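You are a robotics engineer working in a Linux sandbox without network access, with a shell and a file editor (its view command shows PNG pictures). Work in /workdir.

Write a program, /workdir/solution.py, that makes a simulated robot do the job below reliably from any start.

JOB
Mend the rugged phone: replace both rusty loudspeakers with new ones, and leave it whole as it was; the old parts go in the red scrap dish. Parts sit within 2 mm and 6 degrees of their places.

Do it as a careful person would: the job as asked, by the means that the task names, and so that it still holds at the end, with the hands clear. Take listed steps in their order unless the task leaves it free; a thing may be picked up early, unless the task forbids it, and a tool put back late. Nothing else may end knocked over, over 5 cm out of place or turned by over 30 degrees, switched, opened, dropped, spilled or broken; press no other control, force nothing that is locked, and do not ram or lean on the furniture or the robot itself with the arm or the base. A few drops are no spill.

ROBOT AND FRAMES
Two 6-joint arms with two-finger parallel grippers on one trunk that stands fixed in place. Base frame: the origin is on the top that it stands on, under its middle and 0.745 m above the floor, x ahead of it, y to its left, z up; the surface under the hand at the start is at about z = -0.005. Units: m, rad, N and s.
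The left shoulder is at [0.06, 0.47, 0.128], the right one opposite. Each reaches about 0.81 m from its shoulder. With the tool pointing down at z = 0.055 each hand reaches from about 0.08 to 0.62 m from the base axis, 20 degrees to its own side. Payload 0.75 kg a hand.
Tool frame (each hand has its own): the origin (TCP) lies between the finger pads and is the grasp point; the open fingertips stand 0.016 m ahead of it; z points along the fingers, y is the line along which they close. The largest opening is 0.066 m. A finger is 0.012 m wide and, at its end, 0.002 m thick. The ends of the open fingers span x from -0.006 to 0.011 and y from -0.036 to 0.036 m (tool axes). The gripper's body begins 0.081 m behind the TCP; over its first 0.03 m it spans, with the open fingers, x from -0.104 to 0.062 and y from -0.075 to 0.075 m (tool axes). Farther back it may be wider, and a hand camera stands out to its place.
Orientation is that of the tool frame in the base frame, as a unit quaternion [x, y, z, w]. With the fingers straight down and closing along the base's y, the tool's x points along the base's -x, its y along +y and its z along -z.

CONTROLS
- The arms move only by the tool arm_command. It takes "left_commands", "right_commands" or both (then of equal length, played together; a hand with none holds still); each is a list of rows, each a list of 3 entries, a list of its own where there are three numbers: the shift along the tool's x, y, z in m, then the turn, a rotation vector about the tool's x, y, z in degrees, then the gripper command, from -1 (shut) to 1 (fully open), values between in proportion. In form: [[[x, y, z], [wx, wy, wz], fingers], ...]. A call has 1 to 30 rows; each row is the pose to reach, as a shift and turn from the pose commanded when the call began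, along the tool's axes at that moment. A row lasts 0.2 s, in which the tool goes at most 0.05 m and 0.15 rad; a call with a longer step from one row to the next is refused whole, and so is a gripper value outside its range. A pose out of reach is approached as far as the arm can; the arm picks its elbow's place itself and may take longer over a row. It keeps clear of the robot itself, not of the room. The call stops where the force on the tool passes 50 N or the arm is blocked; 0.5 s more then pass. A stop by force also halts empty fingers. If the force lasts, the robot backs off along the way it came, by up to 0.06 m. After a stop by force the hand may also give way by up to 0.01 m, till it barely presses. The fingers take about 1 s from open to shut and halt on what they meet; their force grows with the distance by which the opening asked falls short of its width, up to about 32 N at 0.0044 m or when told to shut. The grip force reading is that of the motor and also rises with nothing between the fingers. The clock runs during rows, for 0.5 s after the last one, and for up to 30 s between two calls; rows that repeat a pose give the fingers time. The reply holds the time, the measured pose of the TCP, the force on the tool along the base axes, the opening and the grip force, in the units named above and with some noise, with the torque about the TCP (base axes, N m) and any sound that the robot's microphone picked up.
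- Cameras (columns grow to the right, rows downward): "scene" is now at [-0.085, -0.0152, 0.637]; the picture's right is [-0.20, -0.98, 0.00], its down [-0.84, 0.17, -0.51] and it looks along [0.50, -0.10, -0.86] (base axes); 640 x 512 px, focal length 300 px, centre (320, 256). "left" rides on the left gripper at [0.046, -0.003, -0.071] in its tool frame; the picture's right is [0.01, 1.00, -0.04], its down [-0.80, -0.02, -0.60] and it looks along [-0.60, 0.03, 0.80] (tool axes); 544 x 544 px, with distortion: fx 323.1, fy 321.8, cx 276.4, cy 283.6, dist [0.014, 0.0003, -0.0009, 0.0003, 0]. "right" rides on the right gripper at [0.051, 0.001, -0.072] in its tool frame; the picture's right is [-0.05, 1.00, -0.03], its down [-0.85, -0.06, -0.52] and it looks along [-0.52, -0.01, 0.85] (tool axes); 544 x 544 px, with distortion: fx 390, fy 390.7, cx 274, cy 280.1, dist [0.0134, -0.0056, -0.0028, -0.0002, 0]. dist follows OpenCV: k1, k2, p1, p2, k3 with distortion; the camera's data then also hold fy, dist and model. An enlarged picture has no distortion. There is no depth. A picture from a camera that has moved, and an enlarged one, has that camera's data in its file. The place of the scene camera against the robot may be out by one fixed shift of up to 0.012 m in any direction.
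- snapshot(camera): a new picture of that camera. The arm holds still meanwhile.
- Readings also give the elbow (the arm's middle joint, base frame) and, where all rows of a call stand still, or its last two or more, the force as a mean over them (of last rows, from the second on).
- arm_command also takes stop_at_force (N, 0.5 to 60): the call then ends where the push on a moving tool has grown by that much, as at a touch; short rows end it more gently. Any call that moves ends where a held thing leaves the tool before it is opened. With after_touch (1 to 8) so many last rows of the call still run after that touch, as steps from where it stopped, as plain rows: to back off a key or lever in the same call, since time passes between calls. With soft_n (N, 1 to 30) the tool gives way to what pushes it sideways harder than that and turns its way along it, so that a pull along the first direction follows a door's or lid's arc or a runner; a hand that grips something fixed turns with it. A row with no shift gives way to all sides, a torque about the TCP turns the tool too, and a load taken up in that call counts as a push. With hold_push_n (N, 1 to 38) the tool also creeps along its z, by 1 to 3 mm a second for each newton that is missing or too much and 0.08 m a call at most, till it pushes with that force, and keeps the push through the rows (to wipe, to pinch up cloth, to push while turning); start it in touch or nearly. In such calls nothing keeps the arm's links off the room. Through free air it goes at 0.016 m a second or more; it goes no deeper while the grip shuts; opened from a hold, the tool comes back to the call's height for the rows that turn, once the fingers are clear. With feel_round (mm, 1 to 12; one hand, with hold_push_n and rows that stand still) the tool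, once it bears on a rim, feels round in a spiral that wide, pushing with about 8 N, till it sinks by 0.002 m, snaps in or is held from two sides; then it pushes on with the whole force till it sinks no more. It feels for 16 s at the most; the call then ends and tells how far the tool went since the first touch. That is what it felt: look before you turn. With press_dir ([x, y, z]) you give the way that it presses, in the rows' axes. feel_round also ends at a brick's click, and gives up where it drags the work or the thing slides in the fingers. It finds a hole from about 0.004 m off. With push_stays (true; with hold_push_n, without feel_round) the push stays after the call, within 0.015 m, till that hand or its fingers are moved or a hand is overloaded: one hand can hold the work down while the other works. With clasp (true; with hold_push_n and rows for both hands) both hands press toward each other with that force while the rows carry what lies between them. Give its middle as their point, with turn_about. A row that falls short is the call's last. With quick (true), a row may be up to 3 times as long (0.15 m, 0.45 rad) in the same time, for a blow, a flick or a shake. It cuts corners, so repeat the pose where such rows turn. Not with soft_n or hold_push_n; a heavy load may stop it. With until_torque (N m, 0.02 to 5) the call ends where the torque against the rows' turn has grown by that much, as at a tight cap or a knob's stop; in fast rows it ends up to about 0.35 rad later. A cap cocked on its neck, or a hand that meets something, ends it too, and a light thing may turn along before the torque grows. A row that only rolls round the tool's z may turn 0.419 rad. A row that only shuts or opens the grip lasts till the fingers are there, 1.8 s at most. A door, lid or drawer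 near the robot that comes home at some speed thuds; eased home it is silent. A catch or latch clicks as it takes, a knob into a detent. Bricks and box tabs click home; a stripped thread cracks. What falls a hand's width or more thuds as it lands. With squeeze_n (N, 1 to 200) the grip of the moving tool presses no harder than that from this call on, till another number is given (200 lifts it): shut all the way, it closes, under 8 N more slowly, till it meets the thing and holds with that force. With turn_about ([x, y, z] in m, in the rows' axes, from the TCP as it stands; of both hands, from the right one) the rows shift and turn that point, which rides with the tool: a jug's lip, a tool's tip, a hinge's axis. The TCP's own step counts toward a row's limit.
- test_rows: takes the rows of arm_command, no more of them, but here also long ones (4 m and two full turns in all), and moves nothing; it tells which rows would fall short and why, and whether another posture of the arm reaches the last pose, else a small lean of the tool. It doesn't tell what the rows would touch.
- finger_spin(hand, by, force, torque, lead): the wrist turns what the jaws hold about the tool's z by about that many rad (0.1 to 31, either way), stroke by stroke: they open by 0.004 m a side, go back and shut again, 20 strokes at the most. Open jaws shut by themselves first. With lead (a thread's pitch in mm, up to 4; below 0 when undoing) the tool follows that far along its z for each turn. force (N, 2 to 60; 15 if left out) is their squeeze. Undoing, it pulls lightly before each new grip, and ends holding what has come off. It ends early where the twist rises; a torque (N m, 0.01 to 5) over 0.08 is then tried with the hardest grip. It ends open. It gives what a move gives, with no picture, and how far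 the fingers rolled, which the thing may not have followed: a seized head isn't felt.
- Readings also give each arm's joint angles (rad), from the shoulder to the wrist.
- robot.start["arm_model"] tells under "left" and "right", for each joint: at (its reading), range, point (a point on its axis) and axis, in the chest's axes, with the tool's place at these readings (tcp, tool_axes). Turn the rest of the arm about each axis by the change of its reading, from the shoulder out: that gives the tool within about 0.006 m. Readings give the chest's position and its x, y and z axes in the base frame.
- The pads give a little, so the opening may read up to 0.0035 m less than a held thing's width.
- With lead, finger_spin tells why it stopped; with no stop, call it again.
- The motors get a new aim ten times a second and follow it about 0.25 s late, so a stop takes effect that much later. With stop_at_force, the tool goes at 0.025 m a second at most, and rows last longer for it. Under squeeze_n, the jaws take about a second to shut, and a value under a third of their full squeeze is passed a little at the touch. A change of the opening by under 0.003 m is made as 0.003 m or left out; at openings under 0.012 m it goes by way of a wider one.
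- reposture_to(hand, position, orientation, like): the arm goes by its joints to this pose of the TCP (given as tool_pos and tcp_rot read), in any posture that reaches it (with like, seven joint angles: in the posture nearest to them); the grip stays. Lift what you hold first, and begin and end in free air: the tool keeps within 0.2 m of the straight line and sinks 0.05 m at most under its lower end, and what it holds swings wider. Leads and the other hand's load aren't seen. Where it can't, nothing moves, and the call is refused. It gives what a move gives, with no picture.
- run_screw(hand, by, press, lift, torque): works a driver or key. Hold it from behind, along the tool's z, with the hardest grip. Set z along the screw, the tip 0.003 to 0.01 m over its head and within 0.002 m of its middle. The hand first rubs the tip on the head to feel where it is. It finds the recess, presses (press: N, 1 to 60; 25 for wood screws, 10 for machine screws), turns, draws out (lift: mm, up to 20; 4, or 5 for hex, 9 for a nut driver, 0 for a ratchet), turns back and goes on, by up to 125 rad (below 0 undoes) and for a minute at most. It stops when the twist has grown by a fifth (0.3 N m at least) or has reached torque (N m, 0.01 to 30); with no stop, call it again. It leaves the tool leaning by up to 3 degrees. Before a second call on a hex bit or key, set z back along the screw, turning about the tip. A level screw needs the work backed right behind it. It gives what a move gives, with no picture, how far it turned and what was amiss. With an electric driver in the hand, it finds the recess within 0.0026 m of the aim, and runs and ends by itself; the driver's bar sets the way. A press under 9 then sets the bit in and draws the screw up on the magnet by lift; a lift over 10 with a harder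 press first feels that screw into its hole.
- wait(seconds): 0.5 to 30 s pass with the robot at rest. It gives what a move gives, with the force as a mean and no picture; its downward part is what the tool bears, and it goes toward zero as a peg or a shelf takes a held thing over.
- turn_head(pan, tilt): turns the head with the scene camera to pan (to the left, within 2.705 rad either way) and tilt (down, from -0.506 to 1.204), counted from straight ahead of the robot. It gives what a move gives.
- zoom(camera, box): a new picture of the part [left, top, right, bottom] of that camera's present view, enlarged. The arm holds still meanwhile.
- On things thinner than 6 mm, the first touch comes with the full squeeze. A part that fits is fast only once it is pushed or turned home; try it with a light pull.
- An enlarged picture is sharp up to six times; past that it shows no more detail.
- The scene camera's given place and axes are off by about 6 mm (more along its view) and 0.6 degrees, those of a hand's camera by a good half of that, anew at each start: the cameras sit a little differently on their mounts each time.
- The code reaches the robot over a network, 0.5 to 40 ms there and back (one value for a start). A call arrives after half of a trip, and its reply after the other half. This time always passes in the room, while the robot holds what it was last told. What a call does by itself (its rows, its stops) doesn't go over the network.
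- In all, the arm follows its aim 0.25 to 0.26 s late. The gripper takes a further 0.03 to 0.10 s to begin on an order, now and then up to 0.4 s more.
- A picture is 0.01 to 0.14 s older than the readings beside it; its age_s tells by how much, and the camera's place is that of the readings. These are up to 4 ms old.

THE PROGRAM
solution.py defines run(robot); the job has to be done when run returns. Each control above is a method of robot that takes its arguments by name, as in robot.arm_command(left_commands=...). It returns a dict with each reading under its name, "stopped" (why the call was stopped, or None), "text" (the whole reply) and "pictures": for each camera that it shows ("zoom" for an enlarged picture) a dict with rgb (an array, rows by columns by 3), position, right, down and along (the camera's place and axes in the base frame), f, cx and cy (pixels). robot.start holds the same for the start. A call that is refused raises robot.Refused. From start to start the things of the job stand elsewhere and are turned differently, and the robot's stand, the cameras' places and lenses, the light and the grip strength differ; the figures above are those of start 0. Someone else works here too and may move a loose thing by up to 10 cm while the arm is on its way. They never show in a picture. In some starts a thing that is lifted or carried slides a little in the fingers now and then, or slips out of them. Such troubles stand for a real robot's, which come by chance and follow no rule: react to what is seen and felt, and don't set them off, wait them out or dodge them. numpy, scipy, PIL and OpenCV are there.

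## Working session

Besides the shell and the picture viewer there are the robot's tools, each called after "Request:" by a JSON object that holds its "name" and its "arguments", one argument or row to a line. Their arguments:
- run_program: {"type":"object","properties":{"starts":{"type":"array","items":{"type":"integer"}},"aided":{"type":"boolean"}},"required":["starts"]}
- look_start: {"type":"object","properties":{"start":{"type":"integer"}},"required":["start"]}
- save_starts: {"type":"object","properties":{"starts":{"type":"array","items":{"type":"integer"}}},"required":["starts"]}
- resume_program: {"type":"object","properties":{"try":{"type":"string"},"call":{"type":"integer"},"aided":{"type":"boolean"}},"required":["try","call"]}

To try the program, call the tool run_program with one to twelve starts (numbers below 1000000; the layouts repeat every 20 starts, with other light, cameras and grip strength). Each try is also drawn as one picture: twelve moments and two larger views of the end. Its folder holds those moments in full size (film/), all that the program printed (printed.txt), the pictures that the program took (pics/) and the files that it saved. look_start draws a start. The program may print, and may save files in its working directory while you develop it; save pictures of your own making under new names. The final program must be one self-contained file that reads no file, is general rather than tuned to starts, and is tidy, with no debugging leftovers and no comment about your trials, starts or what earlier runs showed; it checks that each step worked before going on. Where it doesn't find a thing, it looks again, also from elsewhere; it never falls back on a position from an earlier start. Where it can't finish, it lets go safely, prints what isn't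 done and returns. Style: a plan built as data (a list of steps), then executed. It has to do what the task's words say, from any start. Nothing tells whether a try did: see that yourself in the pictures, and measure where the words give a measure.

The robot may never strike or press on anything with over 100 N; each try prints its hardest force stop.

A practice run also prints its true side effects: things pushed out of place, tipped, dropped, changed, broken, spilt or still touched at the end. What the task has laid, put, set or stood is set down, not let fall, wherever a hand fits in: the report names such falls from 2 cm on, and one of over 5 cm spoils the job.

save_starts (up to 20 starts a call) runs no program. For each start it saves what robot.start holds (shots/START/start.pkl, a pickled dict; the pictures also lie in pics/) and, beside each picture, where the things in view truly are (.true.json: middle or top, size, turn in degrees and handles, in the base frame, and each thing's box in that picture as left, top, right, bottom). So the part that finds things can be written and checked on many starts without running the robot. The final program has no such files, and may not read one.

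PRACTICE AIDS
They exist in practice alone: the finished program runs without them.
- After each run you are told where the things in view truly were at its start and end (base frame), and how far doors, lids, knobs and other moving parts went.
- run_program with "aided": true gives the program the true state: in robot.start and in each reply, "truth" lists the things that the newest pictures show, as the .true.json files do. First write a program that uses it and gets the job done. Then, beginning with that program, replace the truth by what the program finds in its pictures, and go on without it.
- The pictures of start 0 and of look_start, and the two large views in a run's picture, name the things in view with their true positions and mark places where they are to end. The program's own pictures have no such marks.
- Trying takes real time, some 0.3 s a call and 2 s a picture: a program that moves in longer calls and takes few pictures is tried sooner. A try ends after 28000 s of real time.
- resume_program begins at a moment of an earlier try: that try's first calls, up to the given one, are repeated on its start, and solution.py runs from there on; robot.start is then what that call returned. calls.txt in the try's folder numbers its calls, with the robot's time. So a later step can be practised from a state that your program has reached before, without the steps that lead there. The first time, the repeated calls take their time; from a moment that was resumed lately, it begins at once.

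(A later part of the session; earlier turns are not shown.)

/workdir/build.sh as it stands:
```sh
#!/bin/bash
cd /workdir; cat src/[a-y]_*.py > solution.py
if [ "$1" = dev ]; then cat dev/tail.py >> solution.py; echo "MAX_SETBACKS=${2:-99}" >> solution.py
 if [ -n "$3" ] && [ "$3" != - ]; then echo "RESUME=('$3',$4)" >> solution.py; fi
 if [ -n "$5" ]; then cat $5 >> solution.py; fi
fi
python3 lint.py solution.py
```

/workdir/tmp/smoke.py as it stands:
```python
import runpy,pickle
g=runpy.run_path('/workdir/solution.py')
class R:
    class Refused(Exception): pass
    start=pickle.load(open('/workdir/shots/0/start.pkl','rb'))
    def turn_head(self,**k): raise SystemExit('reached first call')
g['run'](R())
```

Request:
{"name": "run_program", "arguments": {
  "starts": [212,215,216,217,225,219,220,221,223,226,228,230],
  "aided": true
}}

```text
start 212: the program ran to its end; ended at 522 s after 527 calls; force stops 0; side effects: none; picture: runs/053_start212/film.png
truly, at the start (base frame, m): clamped rugged phone middle [0.349, 0.028, 0.014], turned -110.0 degrees; new loudspeaker middle [0.298, -0.109, 0.008], turned 174.0 degrees; new loudspeaker middle [0.242, -0.092, 0.008], turned -82.0 degrees; phone back cover middle [0.349, 0.028, 0.029], turned -110.0 degrees; red scrap dish top [0.275, -0.182, 0.001], turned 86.0 degrees; red scrap dish middle [0.275, -0.182, 0.004], turned 86.0 degrees; phone job board middle [0.291, 0.023, -0.003], turned -94.0 degrees; rugged phone leaflet middle [0.556, 0.03, 0.122], turned -98.0 degrees
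truly, at the end (base frame, m): clamped rugged phone middle [0.349, 0.028, 0.014], turned -110.0 degrees; phone back cover middle [0.349, 0.028, 0.029], turned -110.0 degrees; rusty loudspeaker middle [0.274, -0.198, 0.005], turned -95.0 degrees; rusty loudspeaker middle [0.277, -0.166, 0.005], turned 86.0 degrees; red scrap dish top [0.275, -0.182, 0.001], turned 86.0 degrees; wrapped phone middle [0.198, -0.709, -0.001], turned -67.0 degrees; red scrap dish middle [0.275, -0.182, 0.004], turned 86.0 degrees; lead box middle [-0.005, -0.654, 0.014], turned 12.0 degrees; teal mailer left inner wall middle [0.01, -0.738, -0.008], turned to 0.0 degrees (shut 90.0, open 0.0)
truly, parts that move: teal mailer left inner wall turns from 90 (shut) to 0 (open) degrees: 0 at the start, 0 to 0 on the way, 0 at the end; teal mailer left lid wing turns from 90 (shut) to 0 (open) degrees: 0 at the start, 0 to 0 on the way, 0 at the end; teal mailer left back ear turns from 90 (shut) to 0 (open) degrees: 0 at the start, 0 to 0 on the way, 0 at the end; teal mailer left wall top turns from 90 (shut) to 0 (open) degrees: 0 at the start, 0 to 0 on the way, 0 at the end; teal mailer left outer wall turns from 90 (shut) to 0 (open) degrees: -0 at the start, -0 to -0 on the way, -0 at the end
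The phone is mended.

start 215: the program ran to its end; ended at 560 s after 549 calls; force stops 0; side effects: none; picture: runs/053_start215/film.png
truly, at the start (base frame, m): clamped rugged phone middle [0.238, 0.164, 0.014], turned -106.0 degrees; new loudspeaker middle [0.28, -0.092, 0.01], turned 91.0 degrees; new loudspeaker middle [0.205, -0.099, 0.01], turned 100.0 degrees; phone back cover middle [0.238, 0.164, 0.029], turned -106.0 degrees; red scrap dish top [0.2, -0.204, 0.003], turned 47.0 degrees; phone job board middle [0.234, 0.045, 0.0], turned -84.0 degrees; rugged phone leaflet middle [0.483, 0.113, 0.116], turned -84.0 degrees; red scrap dish middle [0.2, -0.204, 0.007], turned 47.0 degrees
truly, at the end (base frame, m): clamped rugged phone middle [0.238, 0.164, 0.014], turned -106.0 degrees; phone back cover middle [0.238, 0.164, 0.029], turned -106.0 degrees; rusty loudspeaker middle [0.213, -0.213, 0.007], turned -43.0 degrees; rusty loudspeaker middle [0.184, -0.191, 0.007], turned 137.0 degrees; red scrap dish top [0.2, -0.204, 0.003], turned 47.0 degrees; lead box middle [0.139, -0.652, 0.016], turned 8.0 degrees; wrapped phone middle [0.304, -0.689, 0.002], turned 4.0 degrees; red scrap dish middle [0.2, -0.204, 0.007], turned 47.0 degrees; rugged phone leaflet middle [0.483, 0.113, 0.116], turned -84.0 degrees; phone job board middle [0.234, 0.045, 0.0], turned -84.0 degrees
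truly, parts that move: teal mailer left outer wall turns from 90 (shut) to 0 (open) degrees: -0 at the start, -0 to -0 on the way, -0 at the end; teal mailer left back ear turns from 90 (shut) to 0 (open) degrees: 0 at the start, 0 to 0 on the way, 0 at the end; teal mailer left inner wall turns from 90 (shut) to 0 (open) degrees: 0 at the start, 0 to 0 on the way, 0 at the end
Setback: stopped in row 8 (right hand): the held thing left the tool; the commanded pose is now the measured one.
Setback: the cover is not where it was.
The phone is mended.

start 216: the program ran to its end; ended at 486 s after 474 calls; force stops 0; side effects: none; picture: runs/053_start216/film.png
truly, at the start (base frame, m): clamped rugged phone middle [0.356, 0.076, 0.021], turned -84.0 degrees; new loudspeaker middle [0.342, -0.064, 0.016], turned -86.0 degrees; new loudspeaker middle [0.276, -0.074, 0.016], turned -77.0 degrees; phone back cover middle [0.356, 0.076, 0.036], turned -84.0 degrees; red scrap dish top [0.316, -0.166, 0.009], turned 116.0 degrees; red scrap dish middle [0.316, -0.166, 0.013], turned 116.0 degrees; phone job board middle [0.295, 0.056, 0.006], turned -81.0 degrees; rugged phone leaflet middle [0.582, 0.061, 0.125], turned -90.0 degrees
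truly, at the end (base frame, m): clamped rugged phone middle [0.356, 0.076, 0.021], turned -84.0 degrees; phone back cover middle [0.356, 0.076, 0.036], turned -84.0 degrees; rusty loudspeaker middle [0.305, -0.175, 0.013], turned -155.0 degrees; rusty loudspeaker middle [0.337, -0.157, 0.013], turned 25.0 degrees; red scrap dish top [0.316, -0.166, 0.009], turned 116.0 degrees; red scrap dish middle [0.316, -0.166, 0.013], turned 116.0 degrees; phone job board middle [0.295, 0.056, 0.006], turned -81.0 degrees
truly, parts that move: teal mailer left inner wall turns from 90 (shut) to 0 (open) degrees: 0 at the start, 0 to 0 on the way, 0 at the end; teal mailer left wall top turns from 90 (shut) to 0 (open) degrees: 0 at the start, 0 to 0 on the way, 0 at the end; teal mailer left back ear turns from 90 (shut) to 0 (open) degrees: 0 at the start, 0 to 0 on the way, 0 at the end; teal mailer left outer wall turns from 90 (shut) to 0 (open) degrees: -0 at the start, -0 to -0 on the way, -0 at the end
The phone is mended.

start 217: the program ran to its end; ended at 457 s after 473 calls; force stops 0; side effects: none; picture: runs/053_start217/film.png
truly, at the start (base frame, m): clamped rugged phone middle [0.284, 0.069, 0.018], turned -75.0 degrees; new loudspeaker middle [0.273, -0.14, 0.013], turned 83.0 degrees; new loudspeaker middle [0.197, -0.138, 0.013], turned 92.0 degrees; phone back cover middle [0.284, 0.069, 0.032], turned -75.0 degrees; red scrap dish top [0.123, -0.111, 0.006], turned 88.0 degrees; rugged phone leaflet middle [0.497, -0.081, 0.118], turned -94.0 degrees; phone job board middle [0.245, 0.004, 0.003], turned -92.0 degrees; red scrap dish middle [0.123, -0.111, 0.009], turned 88.0 degrees
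truly, at the end (base frame, m): clamped rugged phone middle [0.284, 0.069, 0.018], turned -75.0 degrees; phone back cover middle [0.284, 0.069, 0.032], turned -75.0 degrees; rusty loudspeaker middle [0.122, -0.139, 0.01], turned -92.0 degrees; rusty loudspeaker middle [0.121, -0.103, 0.01], turned 87.0 degrees; red scrap dish top [0.123, -0.111, 0.006], turned 88.0 degrees; red scrap dish middle [0.123, -0.111, 0.009], turned 88.0 degrees
truly, parts that move: teal mailer left inner wall turns from 90 (shut) to 0 (open) degrees: 0 at the start, 0 to 0 on the way, 0 at the end; teal mailer left lid wing turns from 90 (shut) to 0 (open) degrees: 0 at the start, 0 to 0 on the way, 0 at the end; teal mailer left wall top turns from 90 (shut) to 0 (open) degrees: 0 at the start, 0 to 0 on the way, 0 at the end; teal mailer left back ear turns from 90 (shut) to 0 (open) degrees: 0 at the start, 0 to 0 on the way, 0 at the end
The phone is mended.

start 225: the program ran to its end; ended at 570 s after 571 calls; force stops 0; side effects: none; picture: runs/053_start225/film.png
truly, at the start (base frame, m): clamped rugged phone middle [0.344, 0.058, 0.018], turned -109.0 degrees; new loudspeaker middle [0.275, -0.153, 0.012], turned -111.0 degrees; new loudspeaker middle [0.207, -0.133, 0.012], turned -102.0 degrees; phone back cover middle [0.344, 0.058, 0.033], turned -109.0 degrees; red scrap dish top [0.181, -0.2, 0.005], turned -100.0 degrees; rugged phone leaflet middle [0.479, -0.221, 0.122], turned -105.0 degrees; red scrap dish middle [0.181, -0.2, 0.01], turned -100.0 degrees; phone job board middle [0.284, -0.015, 0.002], turned -106.0 degrees
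truly, at the end (base frame, m): clamped rugged phone middle [0.344, 0.058, 0.018], turned -109.0 degrees; phone back cover middle [0.344, 0.058, 0.033], turned -109.0 degrees; rusty loudspeaker middle [0.179, -0.217, 0.01], turned -100.0 degrees; rusty loudspeaker middle [0.184, -0.184, 0.01], turned 80.0 degrees; red scrap dish top [0.181, -0.2, 0.005], turned -100.0 degrees; red scrap dish middle [0.181, -0.2, 0.01], turned -100.0 degrees; rugged phone leaflet middle [0.479, -0.221, 0.122], turned -105.0 degrees; wrapped phone middle [0.069, -0.793, 0.004], turned -17.0 degrees; lead box middle [-0.071, -0.699, 0.006], turned -13.0 degrees
The phone is mended.

start 219: the program ran to its end; ended at 497 s after 500 calls; force stops 0; side effects: none; picture: runs/053_start219/film.png
truly, at the start (base frame, m): clamped rugged phone middle [0.346, 0.094, 0.013], turned -93.0 degrees; new loudspeaker middle [0.377, -0.065, 0.008], turned -81.0 degrees; new loudspeaker middle [0.307, -0.077, 0.008], turned 104.0 degrees; phone back cover middle [0.346, 0.094, 0.027], turned -93.0 degrees; red scrap dish top [0.413, -0.147, 0.002], turned -160.0 degrees; red scrap dish middle [0.413, -0.147, 0.005], turned -160.0 degrees; phone job board middle [0.324, 0.062, -0.002], turned -80.0 degrees; rugged phone leaflet middle [0.559, 0.157, 0.117], turned -79.0 degrees
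truly, at the end (base frame, m): clamped rugged phone middle [0.346, 0.094, 0.013], turned -93.0 degrees; phone back cover middle [0.346, 0.094, 0.027], turned -93.0 degrees; rusty loudspeaker middle [0.398, -0.144, 0.005], turned -159.0 degrees; rusty loudspeaker middle [0.433, -0.135, 0.005], turned 21.0 degrees; red scrap dish top [0.413, -0.147, 0.002], turned -160.0 degrees; lead box middle [0.303, -0.64, 0.014], turned 5.0 degrees; wrapped phone middle [0.428, -0.661, 0.001], turned 43.0 degrees; teal mailer left inner wall middle [0.288, -0.725, -0.007], turned to 0.0 degrees (shut 90.0, open 0.0); teal mailer left wall top middle [0.293, -0.755, -0.007], turned to 0.0 degrees (shut 90.0, open 0.0); teal mailer left outer wall middle [0.299, -0.786, -0.007], turned to -0.0 degrees (shut 90.0, open 0.0); teal mailer left back ear middle [0.382, -0.779, -0.007], turned to 0.0 degrees (shut 90.0, open 0.0); teal mailer left front ear middle [0.217, -0.806, -0.007], turned to -0.0 degrees (shut 90.0, open 0.0); red scrap dish middle [0.413, -0.147, 0.005], turned -160.0 degrees; rugged phone leaflet middle [0.559, 0.157, 0.117], turned -79.0 degrees; phone job board middle [0.324, 0.061, -0.002], turned -80.0 degrees
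truly, parts that move: teal mailer left inner wall turns from 90 (shut) to 0 (open) degrees: 0 at the start, 0 to 0 on the way, 0 at the end; teal mailer left wall top turns from 90 (shut) to 0 (open) degrees: 0 at the start, 0 to 0 on the way, 0 at the end; teal mailer left outer wall turns from 90 (shut) to 0 (open) degrees: -0 at the start, -0 to -0 on the way, -0 at the end; teal mailer left back ear turns from 90 (shut) to 0 (open) degrees: 0 at the start, 0 to 0 on the way, 0 at the end; teal mailer left front ear turns from 90 (shut) to 0 (open) degrees: -0 at the start, -0 to -0 on the way, -0 at the end; teal mailer left lid wing turns from 90 (shut) to 0 (open) degrees: 0 at the start, 0 to 0 on the way, 0 at the end
The phone is mended.

start 220: the program ran to its end; ended at 408 s after 403 calls; force stops 0; side effects: none; picture: runs/053_start220/film.png
truly, at the start (base frame, m): clamped rugged phone middle [0.229, 0.09, 0.017], turned -114.0 degrees; new loudspeaker middle [0.225, -0.119, 0.011], turned -96.0 degrees; new loudspeaker middle [0.142, -0.109, 0.011], turned -79.0 degrees; phone back cover middle [0.229, 0.09, 0.032], turned -114.0 degrees; red scrap dish top [0.138, -0.189, 0.004], turned -99.0 degrees; rugged phone leaflet middle [0.449, 0.006, 0.125], turned -88.0 degrees; red scrap dish middle [0.138, -0.189, 0.008], turned -99.0 degrees; phone job board middle [0.198, 0.017, 0.001], turned -91.0 degrees
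truly, at the end (base frame, m): clamped rugged phone middle [0.229, 0.09, 0.017], turned -114.0 degrees; phone back cover middle [0.229, 0.09, 0.032], turned -114.0 degrees; rusty loudspeaker middle [0.136, -0.203, 0.008], turned -99.0 degrees; rusty loudspeaker middle [0.147, -0.169, 0.008], turned 80.0 degrees; red scrap dish top [0.138, -0.189, 0.004], turned -99.0 degrees; red scrap dish middle [0.138, -0.189, 0.008], turned -99.0 degrees
truly, parts that move: teal mailer left inner wall turns from 90 (shut) to 0 (open) degrees: 0 at the start, 0 to 0 on the way, 0 at the end; teal mailer left lid wing turns from 90 (shut) to 0 (open) degrees: 0 at the start, 0 to 0 on the way, 0 at the end; teal mailer left back ear turns from 90 (shut) to 0 (open) degrees: 0 at the start, 0 to 0 on the way, 0 at the end
The phone is mended.

start 221: the program ran to its end; ended at 531 s after 522 calls; force stops 0; side effects: none; picture: runs/053_start221/film.png
truly, at the start (base frame, m): clamped rugged phone middle [0.352, 0.023, 0.02], turned -104.0 degrees; new loudspeaker middle [0.355, -0.095, 0.016], turned 86.0 degrees; new loudspeaker middle [0.278, -0.095, 0.016], turned 95.0 degrees; phone back cover middle [0.352, 0.023, 0.035], turned -104.0 degrees; red scrap dish top [0.288, -0.189, 0.008], turned -52.0 degrees; phone job board middle [0.321, 0.05, 0.005], turned -89.0 degrees; red scrap dish middle [0.288, -0.189, 0.012], turned -52.0 degrees; rugged phone leaflet middle [0.579, 0.037, 0.124], turned -87.0 degrees
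truly, at the end (base frame, m): clamped rugged phone middle [0.352, 0.022, 0.02], turned -104.0 degrees; phone back cover middle [0.352, 0.022, 0.035], turned -104.0 degrees; rusty loudspeaker middle [0.272, -0.198, 0.012], turned 39.0 degrees; rusty loudspeaker middle [0.302, -0.18, 0.012], turned 38.0 degrees; red scrap dish top [0.288, -0.189, 0.008], turned -52.0 degrees; wrapped phone middle [0.367, -0.651, 0.006], turned -22.0 degrees; lead box middle [0.114, -0.659, 0.008], turned 37.0 degrees; red scrap dish middle [0.288, -0.189, 0.012], turned -52.0 degrees; phone job board middle [0.322, 0.05, 0.005], turned -89.0 degrees
truly, parts that move: teal mailer left inner wall turns from 90 (shut) to 0 (open) degrees: 0 at the start, 0 to 0 on the way, 0 at the end; teal mailer left lid wing turns from 90 (shut) to 0 (open) degrees: 0 at the start, 0 to 0 on the way, 0 at the end; teal mailer left back ear turns from 90 (shut) to 0 (open) degrees: 0 at the start, 0 to 0 on the way, 0 at the end; teal mailer left outer wall turns from 90 (shut) to 0 (open) degrees: -0 at the start, -0 to -0 on the way, -0 at the end
Setback: stopped in row 6 (left hand): the held thing left the tool; the commanded pose is now the measured one.
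Setback: stopped in row 6 (right hand): the held thing left the tool; the commanded pose is now the measured one.
Setback: stopped in row 13 (right hand): the held thing left the tool; the commanded pose is now the measured one.
The phone is mended.

start 223: the program ran to its end; ended at 488 s after 497 calls; force stops 0; side effects: none; picture: runs/053_start223/film.png
truly, at the start (base frame, m): clamped rugged phone middle [0.259, 0.112, 0.018], turned -71.0 degrees; new loudspeaker middle [0.288, -0.026, 0.013], turned -81.0 degrees; new loudspeaker middle [0.221, -0.043, 0.013], turned -72.0 degrees; phone back cover middle [0.259, 0.112, 0.032], turned -71.0 degrees; red scrap dish top [0.269, -0.135, 0.007], turned -124.0 degrees; rugged phone leaflet middle [0.492, 0.094, 0.121], turned -82.0 degrees; red scrap dish middle [0.269, -0.135, 0.011], turned -124.0 degrees; phone job board middle [0.228, 0.093, 0.003], turned -76.0 degrees
truly, at the end (base frame, m): clamped rugged phone middle [0.259, 0.112, 0.018], turned -71.0 degrees; phone back cover middle [0.259, 0.112, 0.032], turned -71.0 degrees; rusty loudspeaker middle [0.285, -0.144, 0.011], turned 145.0 degrees; rusty loudspeaker middle [0.255, -0.124, 0.011], turned 145.0 degrees; red scrap dish top [0.269, -0.135, 0.007], turned -124.0 degrees; lead box middle [0.211, -0.607, 0.041], turned -76.0 degrees; wrapped phone middle [0.32, -0.647, 0.006], turned 55.0 degrees; teal mailer left inner wall middle [0.179, -0.696, -0.002], turned to 0.0 degrees (shut 90.0, open 0.0); teal mailer left lid wing middle [0.358, -0.749, -0.002], turned to 0.0 degrees (shut 90.0, open 0.0); red scrap dish middle [0.269, -0.135, 0.011], turned -124.0 degrees; phone job board middle [0.228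, 0.093, 0.003], turned -76.0 degrees; rugged phone leaflet middle [0.492, 0.094, 0.121], turned -82.0 degrees
truly, parts that move: teal mailer left inner wall turns from 90 (shut) to 0 (open) degrees: 0 at the start, 0 to 0 on the way, 0 at the end; teal mailer left lid wing turns from 90 (shut) to 0 (open) degrees: 0 at the start, 0 to 0 on the way, 0 at the end; teal mailer left back ear turns from 90 (shut) to 0 (open) degrees: 0 at the start, 0 to 0 on the way, 0 at the end; teal mailer left outer wall turns from 90 (shut) to 0 (open) degrees: -0 at the start, -0 to -0 on the way, -0 at the end; teal mailer left front ear turns from 90 (shut) to 0 (open) degrees: -0 at the start, -0 to -0 on the way, -0 at the end; teal mailer back wall turns from 90 (shut) to 0 (open) degrees: -0 at the start, -0 to -0 on the way, -0 at the end; teal mailer lid turns from 90 (shut) to 0 (open) degrees: -0 at the start, -0 to -0 on the way, -0 at the end; teal mailer left wall top turns from 90 (shut) to 0 (open) degrees: 0 at the start, 0 to 0 on the way, 0 at the end
The phone is mended.

start 226: the program ran to its end; ended at 450 s after 451 calls; force stops 0; side effects: none; picture: runs/053_start226/film.png
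truly, at the start (base frame, m): clamped rugged phone middle [0.266, 0.159, 0.019], turned -86.0 degrees; new loudspeaker middle [0.291, -0.11, 0.014], turned -86.0 degrees; new loudspeaker middle [0.215, -0.127, 0.014], turned 172.0 degrees; phone back cover middle [0.266, 0.159, 0.034], turned -86.0 degrees; red scrap dish top [0.289, -0.197, 0.007], turned 104.0 degrees; red scrap dish middle [0.289, -0.197, 0.011], turned 104.0 degrees; phone job board middle [0.239, 0.019, 0.004], turned -81.0 degrees; rugged phone leaflet middle [0.514, 0.113, 0.127], turned -82.0 degrees
truly, at the end (base frame, m): clamped rugged phone middle [0.266, 0.16, 0.019], turned -86.0 degrees; phone back cover middle [0.266, 0.16, 0.034], turned -86.0 degrees; rusty loudspeaker middle [0.293, -0.21, 0.011], turned -75.0 degrees; rusty loudspeaker middle [0.287, -0.171, 0.011], turned 105.0 degrees; red scrap dish top [0.289, -0.197, 0.007], turned 104.0 degrees; lead box middle [0.196, -0.688, 0.007], turned 10.0 degrees; wrapped phone middle [0.362, -0.721, 0.006], turned 6.0 degrees; red scrap dish middle [0.289, -0.197, 0.011], turned 104.0 degrees; rugged phone leaflet middle [0.514, 0.113, 0.127], turned -82.0 degrees
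truly, parts that move: teal mailer left inner wall turns from 90 (shut) to 0 (open) degrees: 0 at the start, 0 to 0 on the way, 0 at the end; teal mailer left lid wing turns from 90 (shut) to 0 (open) degrees: 0 at the start, 0 to 0 on the way, 0 at the end; teal mailer left back ear turns from 90 (shut) to 0 (open) degrees: 0 at the start, 0 to 0 on the way, 0 at the end; teal mailer left outer wall turns from 90 (shut) to 0 (open) degrees: -0 at the start, -0 to -0 on the way, -0 at the end; teal mailer left front ear turns from 90 (shut) to 0 (open) degrees: -0 at the start, -0 to -0 on the way, -0 at the end
The phone is mended.

start 228: the program ran to its end; ended at 527 s after 515 calls; force stops 0; side effects: none; picture: runs/053_start228/film.png
truly, at the start (base frame, m): clamped rugged phone middle [0.273, 0.105, 0.021], turned -99.0 degrees; new loudspeaker middle [0.207, -0.123, 0.016], turned -109.0 degrees; new loudspeaker middle [0.138, -0.105, 0.016], turned -100.0 degrees; phone back cover middle [0.273, 0.105, 0.036], turned -99.0 degrees; red scrap dish top [0.176, -0.195, 0.009], turned -119.0 degrees; rugged phone leaflet middle [0.455, -0.052, 0.125], turned -99.0 degrees; phone job board middle [0.21, 0.014, 0.006], turned -104.0 degrees; red scrap dish middle [0.176, -0.195, 0.013], turned -119.0 degrees
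truly, at the end (base frame, m): clamped rugged phone middle [0.273, 0.104, 0.021], turned -100.0 degrees; phone back cover middle [0.273, 0.104, 0.036], turned -100.0 degrees; rusty loudspeaker middle [0.169, -0.21, 0.013], turned -120.0 degrees; rusty loudspeaker middle [0.188, -0.18, 0.013], turned 61.0 degrees; red scrap dish top [0.176, -0.196, 0.009], turned -119.0 degrees; red scrap dish middle [0.176, -0.196, 0.013], turned -119.0 degrees
Setback: the cover is not where it was.
The phone is mended.

start 230: the program ran to its end; ended at 485 s after 452 calls; force stops 0; side effects: none; picture: runs/053_start230/film.png
truly, at the start (base frame, m): clamped rugged phone middle [0.319, 0.15, 0.021], turned -116.0 degrees; new loudspeaker middle [0.346, -0.078, 0.015], turned -85.0 degrees; new loudspeaker middle [0.272, -0.09, 0.015], turned -76.0 degrees; phone back cover middle [0.319, 0.15, 0.037], turned -116.0 degrees; red scrap dish top [0.294, -0.214, 0.008], turned 68.0 degrees; phone job board middle [0.292, 0.055, 0.004], turned -80.0 degrees; rugged phone leaflet middle [0.561, 0.061, 0.13], turned -86.0 degrees; red scrap dish middle [0.294, -0.214, 0.011], turned 68.0 degrees
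truly, at the end (base frame, m): clamped rugged phone middle [0.319, 0.149, 0.021], turned -116.0 degrees; phone back cover middle [0.319, 0.149, 0.037], turned -116.0 degrees; rusty loudspeaker middle [0.274, -0.204, 0.012], turned 158.0 degrees; rusty loudspeaker middle [0.308, -0.224, 0.012], turned -22.0 degrees; red scrap dish top [0.294, -0.214, 0.008], turned 68.0 degrees; lead box middle [0.211, -0.653, 0.007], turned -173.0 degrees; wrapped phone middle [0.375, -0.694, 0.007], turned 3.0 degrees; red scrap dish middle [0.294, -0.214, 0.011], turned 68.0 degrees; teal mailer left inner wall middle [0.21, -0.742, -0.001], turned to 0.0 degrees (shut 90.0, open 0.0); teal mailer left wall top middle [0.213, -0.772, -0.001], turned to 0.0 degrees (shut 90.0, open 0.0); teal mailer left back ear middle [0.299, -0.803, -0.001], turned to 0.0 degrees (shut 90.0, open 0.0); teal mailer left outer wall middle [0.215, -0.804, -0.001], turned to -0.0 degrees (shut 90.0, open 0.0); teal mailer left lid wing middle [0.387, -0.804, -0.001], turned to 0.0 degrees (shut 90.0, open 0.0); phone job board middle [0.292, 0.055, 0.004], turned -80.0 degrees
truly, parts that move: teal mailer left inner wall turns from 90 (shut) to 0 (open) degrees: 0 at the start, 0 to 0 on the way, 0 at the end; teal mailer left wall top turns from 90 (shut) to 0 (open) degrees: 0 at the start, 0 to 0 on the way, 0 at the end; teal mailer left back ear turns from 90 (shut) to 0 (open) degrees: 0 at the start, 0 to 0 on the way, 0 at the end; teal mailer left outer wall turns from 90 (shut) to 0 (open) degrees: -0 at the start, -0 to -0 on the way, -0 at the end; teal mailer left lid wing turns from 90 (shut) to 0 (open) degrees: 0 at the start, 0 to 0 on the way, 0 at the end; teal mailer left front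 ear turns from 90 (shut) to 0 (open) degrees: -0 at the start, -0 to -0 on the way, -0 at the end
The phone is mended.
```

```bash
cd /workdir && ./build.sh && wc -l solution.py && awk 'length>110' solution.py | head && python3 lint.py solution.py x; mkdir -p /tmp/sm && cd /tmp/sm && python3 /workdir/tmp/smoke.py
```

```text
1534 solution.pyreached first call
```

```bash
cd /workdir && sed -n 1,420p solution.py
```

```text
"""Replace both rusty loudspeakers of the rugged phone.

The scene camera finds the things; the hand cameras then measure each thing
against the fingertips, because the arms' own readings are off by millimetres.
A part that no single arm can carry all the way is laid down where the other
arm can take it.  Poses are 4x4 matrices in metres; the shapes, and places on
them, are given in millimetres at nominal size, and their angles in degrees.
"""
from collections import namedtuple
from copy import copy
from itertools import product

import cv2
import numpy as np
from scipy.spatial.transform import Rotation


class Setback(Exception):
    """Something was not as expected; the step may be tried again."""


# ------------------------------------------------------------------ geometry

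MM = 1e-3
UP = np.array([0.0, 0.0, 1.0])


def pose(rotation=np.eye(3), position=(0, 0, 0)):
    matrix = np.eye(4)
    matrix[:3, :3], matrix[:3, 3] = rotation, position
    return matrix


def inverse(T):
    return pose(T[:3, :3].T, -T[:3, :3].T @ T[:3, 3])


def apply(T, points):
    return np.asarray(points, float) @ T[:3, :3].T + T[:3, 3]


def turn(vector):
    return cv2.Rodrigues(np.asarray(vector, float))[0]


def turn_vector(rotation):
    return Rotation.from_matrix(rotation).as_rotvec()


def nudge(x=0, y=0, z=0, about_x=0, about_y=0, about_z=0):
    """The pose for a shift in millimetres and a rotation vector in degrees."""
    return pose(turn(np.radians([about_x, about_y, about_z])), np.array([x, y, z]) * MM)


def difference(A, B):
    """The nudge that leads from pose A to pose B."""
    D = inverse(A) @ B
    return np.r_[D[:3, 3] / MM, np.degrees(turn_vector(D[:3, :3]))]


def raised(T, millimetres):
    return nudge(z=millimetres) @ T


def levelled(T):
    return pose(turn(UP * np.arctan2(T[1, 0], T[0, 0])), T[:3, 3])


def distance(A, B):
    """The level distance between two poses."""
    return np.linalg.norm(A[:2, 3] - B[:2, 3])


def stance(heading=0, lean=0, roll=0):
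    """Fingers down, closing across the heading, the wrist leaning back from it."""
    return nudge(about_z=heading) @ nudge(about_y=180 - lean) @ nudge(about_z=roll)


# -------------------------------------------------------------------- vision
# An edge is a row of a point, its tangent, its outward direction and a key:
# the mix of red, green and blue that is greater inside the edge than outside.

DARK, LIGHT = (-1, -1, -1), (1, 1, 1)
RED, GREEN, BLUE, YELLOW = (2, -1, -1), (-2, 1, 1), (-1.5, 0, 1), (1, 1, -2)
WARM, BROWN, NOT_RED, NOT_BLUE = (1, 0, -1), (0, 1, -1), (-1, 0, 0), (0, 0, -1)
SIDES = np.array([(1, 0, 0), (0, 1, 0), (-1, 0, 0), (0, -1, 0)])
LEVEL, ASLANT = [(0, 0, 0)], 42 * SIDES  # the ways in which a thing may be tilted
SURE = 0.7  # the share of agreeing edges from which a thing counts as seen
WIDE, NARROW = (14, 10, 7, 5, 3, 2, 2), (5, 4, 3, 2, 2)  # pixels searched in the rounds of a fit


def straight(start, end, outward, key, count):
    """Edges spread along a straight line, short of its ends."""
    start, along = np.array(start, float), np.subtract(end, start)
    points = start + (np.arange(count)[:, None] + 0.8) / (count + 0.6) * along
    return np.c_[points, np.tile(np.r_[along / np.linalg.norm(along), outward, key], (count, 1))]


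def chroma(colours):
    """Colours without their brightness, as complex numbers of redness and yellowness."""
    return -np.diff(np.log(np.add(colours, 10))) @ (1, 1j)


def rustiness(view):
    """A picture of the rust brown patches of a view, lit or shaded, light on dark."""
    ratio = chroma(view.image) / chroma(view.camera.rust)
    brown = (ratio.real - 2.2 * np.abs(ratio.imag) > 0.2) & (ratio.real < 1.5)
    brown = cv2.morphologyEx(brown * view.clear, cv2.MORPH_OPEN, None)
    image = np.zeros_like(view.image)
    for outline in cv2.findContours(brown, cv2.RETR_EXTERNAL, cv2.CHAIN_APPROX_SIMPLE)[0]:
        cv2.fillConvexPoly(image, cv2.convexHull(outline), (100, 100, 100))
    return cv2.GaussianBlur(image, (0, 0), 1)


class View:
    """A picture with its camera; poses given to it are in the camera's frame."""

    def __init__(self, camera, picture):
        self.camera = camera
        self.image = cv2.GaussianBlur(np.asarray(picture["rgb"], np.float32), (0, 0), 0.7)
        axes = np.column_stack([picture["right"], picture["down"], picture["along"]])
        self.pose = pose(turn(turn_vector(axes)), picture["position"])
        self.focal = np.array([picture["f"], picture.get("fy", picture["f"])])
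        self.centre = np.array([picture["cx"], picture["cy"]]) - 0.5
        self.distortion = picture.get("dist", np.zeros(5))
        self.clear = np.zeros(self.image.shape[:2], np.uint8)
        self.clear[4:-4, 4:-4] = 1
        self.play = 1.2  # the pixels by which an edge may be off

    def filtered(self, patches):
        """This view; or, given a function that finds patches in it, a view of their rough outlines."""
        view = copy(self)
        if patches:
            view.image, view.play = patches(self), 3.2
        return view

    def project(self, points):
        depth = np.maximum(points[..., 2], MM)
        x, y = points[..., 0] / depth, points[..., 1] / depth
        k1, k2, p1, p2, k3 = self.distortion
        r2 = np.minimum(x * x + y * y, 2.5)
        gain = 1 + r2 * (k1 + r2 * (k2 + r2 * k3))
        bent = [x * gain + 2 * p1 * x * y + p2 * (r2 + 2 * x * x),
                y * gain + 2 * p2 * x * y + p1 * (r2 + 2 * y * y)]
        return np.stack(bent, -1) * self.focal + self.centre

    def sample(self, pixels):
        return cv2.remap(self.image, pixels.astype(np.float32), None, cv2.INTER_LINEAR,
                         borderMode=cv2.BORDER_REPLICATE)

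    def colours(self, points):
        return self.sample(self.project(points)[None])[0]

    def shows(self, pixels):
        index = np.clip(pixels + 0.5, 0, np.array(self.clear.shape[::-1]) - 1).astype(int)
        return self.clear[index[..., 1], index[..., 0]] > 0

    def hide(self, corners):
        """Leave out what a convex body covers; its corners are in the base frame."""
        pixels = self.project(apply(inverse(self.pose), corners))
        hull = cv2.convexHull(np.round(pixels).astype(np.int32))
        cv2.fillConvexPoly(self.clear, hull, 0)
        cv2.polylines(self.clear, [hull], True, 0, 7)

    def plan(self, T, half, cell):
        """The plane z = 0 of T as seen from above, and where the picture shows it."""
        x, y = np.meshgrid(*(np.arange(-n, n + 1) * cell for n in half))
        pixels = self.project(apply(T, np.stack([x, y, 0 * x], -1)))
        return self.sample(pixels), self.shows(pixels)

    def trace(self, T, edges, reach):
        """For each edge: its pixel, its normal, how far off it is found, and its contrast."""
        pixels, ahead, outside = (self.project(apply(T, edges[:, :3] + 1e-4 * step))
                                  for step in (0, edges[:, 3:6], edges[:, 6:9]))
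        along = (ahead - pixels) / (np.linalg.norm(ahead - pixels, axis=1)[:, None] + 1e-12)
        normal = along[:, ::-1] * [1, -1]
        normal *= np.where((normal * (outside - pixels)).sum(1) < 0, -1, 1)[:, None]
        steps = np.arange(-reach - 2, reach + 2.1, 0.5)
        probe = pixels[:, None] + steps[:, None] * normal[:, None]
        colours = sum(self.sample(probe + side * along[:, None]) for side in (-1.2, 0, 1.2)) / 3
        keys = edges[:, 9:] / np.linalg.norm(edges[:, 9:], axis=1)[:, None]
        profile = (colours * keys[:, None]).sum(-1)
        fall, steps = profile[:, :-4] - profile[:, 4:], steps[3:-3]
        before, middle, after = fall[:, :-2], fall[:, 1:-1], fall[:, 2:]
        peaks = np.where((middle >= before) & (middle > after), middle, 0)
        best = np.arange(len(edges)), (peaks * np.exp(-0.5 * (steps / reach) ** 2)).argmax(1)
        bend = np.minimum(before[best] - 2 * middle[best] + after[best], -1e-6)
        offset = steps[best[1]] + np.clip(0.25 * (before[best] - after[best]) / bend, -0.5, 0.5)
        return pixels, normal, offset, peaks[best] * self.shows(pixels)

    def fit(self, guess, edges_at, doubt, reaches, least=0.5):
        """Refine a pose on the edges in the picture; also give the share of them that agree.

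        The doubt tells how far the guess may be off, as a nudge.  Hidden edges do not
        count against the fit as long as the least share of all edges shows.
        """
        T, trust = guess, 1 / np.square(doubt)
        for reach in reaches:
            edges = edges_at(T, reach < 3)
            pixels, normal, offset, contrast = self.trace(T, edges, reach)
            slopes = np.array([((self.project(apply(T @ nudge(*step), edges[:, :3])) - pixels)
                                * normal).sum(1) / 0.01 for step in 0.01 * np.eye(6)]).T
            change, drift, found = np.zeros(6), difference(guess, T), contrast > 4
            for width in np.geomspace(reach, max(reach / 6, 0.4), 8):
                weighted = slopes.T * found / (1 + ((slopes @ change - offset) / width) ** 2)
                change = np.linalg.solve(weighted @ slopes + np.diag(trust),
                                         weighted @ offset - trust * drift)
            T = T @ nudge(*change)
        return T, np.mean([self.agreement(T, edges_at(T, fine), least) for fine in (False, True)])

    def agreement(self, T, edges, least):
        """The share of the edges that are found; those across a thing weigh as much as those along it."""
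        pixels, _, offset, contrast = self.trace(T, edges, np.ceil(self.play))
        shown, across = self.shows(pixels), np.abs(edges[:, 6]) > 0.7
        weights = 1 / (8 + np.where(across, shown[across].sum(), shown[~across].sum()))
        agreeing = (contrast > 4) & (np.abs(offset) < self.play)
        share = (weights @ agreeing + 1e-9) / (weights @ shown + 1e-9)
        return share * min(1, (shown.sum() + 1e-9) / (least * len(edges) + 1e-9))

    def painted(self, points, colour):
        """The share of some points that have about this colour."""
        tint = np.log((self.colours(points) + 20) / np.add(colour, 20))
        return np.mean((np.ptp(tint, axis=1) < 0.3) & (np.abs(tint.mean(1) + 0.4) < 0.6))

    def spot(self, guess, shape, scale, span, headings, tilts=LEVEL, count=1):
        """Match a shape's likeness round a guess; give its poses at the best places."""
        cell, matches = shape.cell * scale * MM, []
        top, room = nudge(z=shape.height * scale), int(span / cell)
        for heading, tilt in product(headings, tilts):
            T, tilt = guess @ nudge(about_z=heading), nudge(0, 0, 0, *tilt)
            likeness = shape.likeness(inverse(T)[:3, 3] / (scale * MM), tilt)
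            rim = np.array(likeness.shape[1::-1]) // 2
            plan, shown = self.plan(T @ top, rim + room, cell)
            if not shown.any():
                continue
            plan[~shown] = plan[shown].mean(0)
            plan = cv2.GaussianBlur(plan, (0, 0), 0.8)
            plan[::2] += 4  # faint stripes keep blank areas from matching
            scores = cv2.matchTemplate(plan @ shape.mix, likeness @ shape.mix, cv2.TM_CCOEFF_NORMED)
            if count > 1:
                scores *= cv2.blur(np.float32(shown), 2 * rim)[rim[1]:-rim[1], rim[0]:-rim[0]]
            for _ in range(count):
                _, score, _, place = cv2.minMaxLoc(scores)
                shift = nudge(*np.subtract(place, room) * cell / MM)
                matches.append((score, T @ shift @ top @ tilt @ inverse(top)))
                cv2.circle(scores, place, int(shape.half[0] / shape.cell), -1, -1)
        best = []
        for score, T in sorted(matches, key=lambda match: -match[0]):
            if score > 0.2 and all(np.hypot(*difference(T, other)[:2]) > shape.half[0] for other in best):
                best.append(T)
        return best[:count]


class Face(namedtuple("Face", "x y z length width radius colour key wall chamfer near fine wraps density",
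                      defaults=(None, 0, 0, "foot", False, False, 1))):
    """A level rectangle with round corners; with a wall it is the top of a block.

    near: which edge stands out on a wall that faces the camera ("foot", "crease" or None).
    fine: it repeats closely, so it only serves to sharpen a fit.
    wraps: it goes on round the corner at its +x side, and has no edge there.
    density: how closely its edges are probed.
    """

    def rim(self):
        """The edges all round the face, in millimetres."""
        centre, inner = np.array(self[:3], float), np.array([self.length, self.width, 0]) / 2
        inner[:2] -= self.radius
        key, edges = self.key or DARK, []
        for out in SIDES[int(self.wraps):]:
            along = np.cross(UP, out)
            middle, half = centre + out * (inner + self.radius), along * inner
            count = max(1, int(self.density * np.linalg.norm(half) ** 0.7))
            edges.append(straight(middle - half, middle + half, out, key, count))
            for angle in np.radians([20, 70] if self.radius > 2 else []):
                ray = out * np.cos(angle) + along * np.sin(angle)
                edges.append([np.r_[centre + (out + along) * inner + self.radius * ray,
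                                    np.cross(UP, ray), ray, key]])
        return np.vstack(edges)

    def corners(self):
        return np.array([(self.x + i * self.length / 2, self.y + j * self.width / 2, self.z - drop)
                         for i, j, drop in product((-1, 1), (-1, 1), (0, self.wall))])

    def covers(self, points, eye):
        """Which of the points this block hides from the eye."""
        hidden = np.zeros(len(points), bool)
        for z in (self.z, self.z - self.wall / 2):
            share = (z - points[:, 2:]) / (eye[2] - points[:, 2:])
            crossing = np.abs((points + share * (eye - points))[:, :2] - (self.x, self.y))
            hidden |= ((crossing < (self.length / 2 + 0.5, self.width / 2 + 0.5)).all(1)
                       & (points[:, 2] < z - 2))
        return hidden


class Shape:
    """A thing as faces from the bottom up, with its origin in the middle of its foot."""

    def __init__(self, faces, size, cell, least=0.7, tilt=13, margin=3, grey=1, plain=False,
                 enhance=None):
        self.faces, self.rims = faces, [face.rim() for face in faces]
        self.least = least  # the share of its edges that must show
        self.tilt = tilt  # the doubt in its tilt, in degrees for each centimetre of doubt in its place
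        self.plain = plain  # it is known only by its outline and its colour
        self.enhance = enhance  # makes it stand out in a picture
        self.cell, self.margin = cell, margin  # of its likeness, in millimetres and in cells
        self.mix = np.float32(faces[0].key if plain else np.eye(3) - (1 - grey) / 3)  # colours to match
        self.half, self.height = np.array(size[:2]) / 2, size[2]
        self.block = Face(0, 0, size[2], size[0], size[1], 0, None, wall=size[2]).corners()

    def edges(self, T, scale, fine):
        """The edges that show when the thing stands at T before the camera, in metres."""
        eye, parts = inverse(T)[:3, 3] / (scale * MM), []
        for face, rim in zip(self.faces, self.rims):
            if face.key is None or (face.fine and not fine):
                continue
            profile = ((face.chamfer, 0), (0, face.chamfer), (0, face.wall))
            points = np.array([rim[:, :3] - inset * rim[:, 6:9] - drop * UP for inset, drop in profile])
            sight = np.arctan2(((points - eye) * rim[:, 6:9]).sum(-1), eye[2] - points[..., 2])
            facing = sight.argmax(0) == 2
            crease, shown = facing & (face.near == "crease"), ~facing | (face.near is not None)
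            points = np.where(crease[:, None], points[:2].mean(0), points[sight.argmax(0), range(len(rim))])
            for block in self.faces:
                if block.wall and block is not face:
                    shown &= ~block.covers(points, eye)
            keys = np.where(crease[:, None], LIGHT, face.key)
            parts.append(np.c_[points * scale * MM, rim[:, 3:9], keys][shown])
        return np.vstack(parts)

    def likeness(self, eye, tilt):
        """A small painting of the thing, as the eye sees it in the plane of its top."""
        half, fine = (self.half / self.cell - 0.5).astype(int) + self.margin, 4
        canvas = np.full((*(2 * half[::-1] + 1) * fine, 3), (100, 115, 135), np.uint8)
        for face in self.faces:
            rays = apply(tilt, face.corners() - self.height * UP) + self.height * UP - eye
            flat = eye[:2] + rays[:, :2] * (self.height - eye[2]) / rays[:, 2:]
            cells = ((flat / self.cell + half + 0.5) * fine).astype(np.int32)
            cv2.fillConvexPoly(canvas, cv2.convexHull(cells), face.colour)
        small = cv2.resize(canvas, None, fx=1 / fine, fy=1 / fine, interpolation=cv2.INTER_AREA)
        return cv2.GaussianBlur(small.astype(np.float32), (0, 0), 0.9)


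# -------------------------------------------------------------------- shapes

BLACK, STEEL, SILVER = (45, 45, 48), (125, 125, 130), (160, 160, 165)
ORANGE, RUST, VERDIGRIS = (205, 105, 35), (100, 66, 38), (100, 190, 150)
BARE = np.array(list(product(range(-6, 7, 3), (-13.4, 13.4), [8])))  # on a loudspeaker, beside its grille
SEAT_Z, JAW_X, JAW_Z = 24.5, 70.8, 23.4  # on the phone, from the middle of its holder's foot


def speaker_faces(body, body_key, grille, grille_key, pad, pad_key, slot_key):
    slots = [Face(-3, y, 8.2, 7.5, 1, 0, BLACK, slot_key, fine=True) for y in range(-10, 11, 2)]
    pads = [Face(7.2, y, 8.05, 5.7, 7.1, 0, pad, pad_key, wraps=True, density=3) for y in (-6, 6)]
    return [Face(0, 0, 8, 19.9, 29.9, 2.5, body, body_key, 7.5, 0.25, near=None),
            Face(-3, 0, 8.2, 10, 24.1, 0, grille, grille_key, density=2)] + pads + slots


def toppled(colour, key, **options):
    """The shapes of a loudspeaker on its back and on its side."""
    return [Shape([Face(0, 0, size[2], *size[:2], radius, colour, key, size[2], 0.5, density=2)],
                  size, 1.3, tilt=tilt, plain=True, **options)
            for size, radius, tilt in (((20, 30, 8), 2.5, 4), ((8, 30, 20), 0, 0.1))]


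HOLDER = [Face(0, 0, 11.5, 176.3, 84.3, 6.8, STEEL, WARM, 12, 1, near="crease"),
          *(Face(x, 0, JAW_Z, 13.6, 39.5, 0, (45, 85, 165), BLUE, 11.6, 0.7, density=2)
            for x in (-JAW_X, JAW_X)),
          Face(83, 0, 26, 9, 16, 0, SILVER, None, 14)]
BODY = Face(0, 0, 24.8, 128, 58, 7.3, BLACK, DARK, 3, 1.1)
INSIDE = [Face(0, 0, SEAT_Z, 120, 50, 3.5, (110, 110, 112)),
          Face(46.7, 0, 25.5, 22.8, 44.5, 0, (40, 90, 55), (-2, 2, -1)),
          Face(40, 2.5, 28.7, 5.9, 30.9, 0, SILVER, LIGHT),
          Face(51, -5, 28.5, 9.9, 13.9, 0, SILVER, LIGHT),
          Face(50, 13, 31, 12, 12, 0, BLACK, None, 5),
          Face(-47, 0, 32.5, 20, 30, 0, (95, 80, 70), None, 8),
          Face(21, 0, 32.5, 20, 30, 0, (95, 80, 70), None, 8),
          Face(-13, 0, 31.85, 38, 38, 2, SILVER, None, 7.5),
          Face(-13, 15, 31.85, 38.4, 3.8, 0, (220, 175, 30), YELLOW),
          Face(-13, -3, 31.85, 29.9, 21.9, 0, (65, 65, 68), DARK)]
BACK = [Face(0, 0, 12.1, 128.1, 57.9, 7.3, ORANGE, WARM, 12.4, 1.6),
        Face(50.1, 13, 12.1, 17.1, 17.1, 4.3, BLACK, NOT_RED)]
BARS = [Face(-53.2 + 4 * k, 0, 12.1, 1.8, 32.2, 0, (150, 75, 25), NOT_RED, fine=True) for k in range(6)]

PHONE = Shape(HOLDER + [BODY] + INSIDE, (176, 84, 30), 2.0, least=0.1, tilt=0.3)
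COVER = Shape(BACK + BARS, (128, 57.9, 12.1), 2.5, least=0.3, tilt=2)
NEW = Shape(speaker_faces(BLACK, DARK, (190, 190, 195), LIGHT, (200, 160, 70), YELLOW, DARK),
            (20, 30, 8), 1.3)
RUSTY = Shape(speaker_faces(RUST, BROWN, (108, 70, 42), None, VERDIGRIS, GREEN, NOT_RED),
              (20, 30, 8), 1.3, margin=0, grey=0.25)
NEW_TOPPLED, RUSTY_TOPPLED = toppled(BLACK, NOT_BLUE), toppled(STEEL, LIGHT, enhance=rustiness)
DISH = Shape([Face(0, 0, 15, 96, 96, 9.5, (165, 50, 50), RED, 15, near="crease")],
             (96, 96, 15), 2.5, least=0.5, tilt=0.6)


class Thing:
    """What is known of one thing of the job.  Its first shape is that of it lying face up."""

    def __init__(self, name, *shapes):
        self.name, self.shapes, self.shape, self.scale = name, shapes, shapes[0], 1.0
        self.small = shapes[0].half[0] < 20
        self.pose = None  # as last measured, by whichever camera
        self.seen = None  # where the last search found it
        self.slopes = np.zeros(2)  # those of its x and y axes at that time
        self.level = 0.0  # its foot over the mat, in millimetres
        self.misses = []  # the failed tries to pick it up, each as an arm and a heading

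    def place(self, x=0, y=0, z=0, heading=0):
        """A place on the thing, in its own frame."""
        return nudge(*np.array([x, y, z]) * self.scale, about_z=heading)

    def grip(self, heading, lean, along=None):
        """Where the fingertips hold it.

        On a loudspeaker leaning ones keep forward, clear of the seat's brackets.
        The cover is held near its end, so that the hand camera sees past it.
        """
        x, z = (1.2 + lean / 12, self.shape.height / 2 + 0.8) if self.small else (-50, 4.5 + lean / 12)
        return self.place(heading=heading) @ self.place(x if along is None else along, 0, z) @ stance(0, lean)

    def width(self, heading):
        return 2 * self.shape.half[0 if heading % 180 else 1] * self.scale * MM
```

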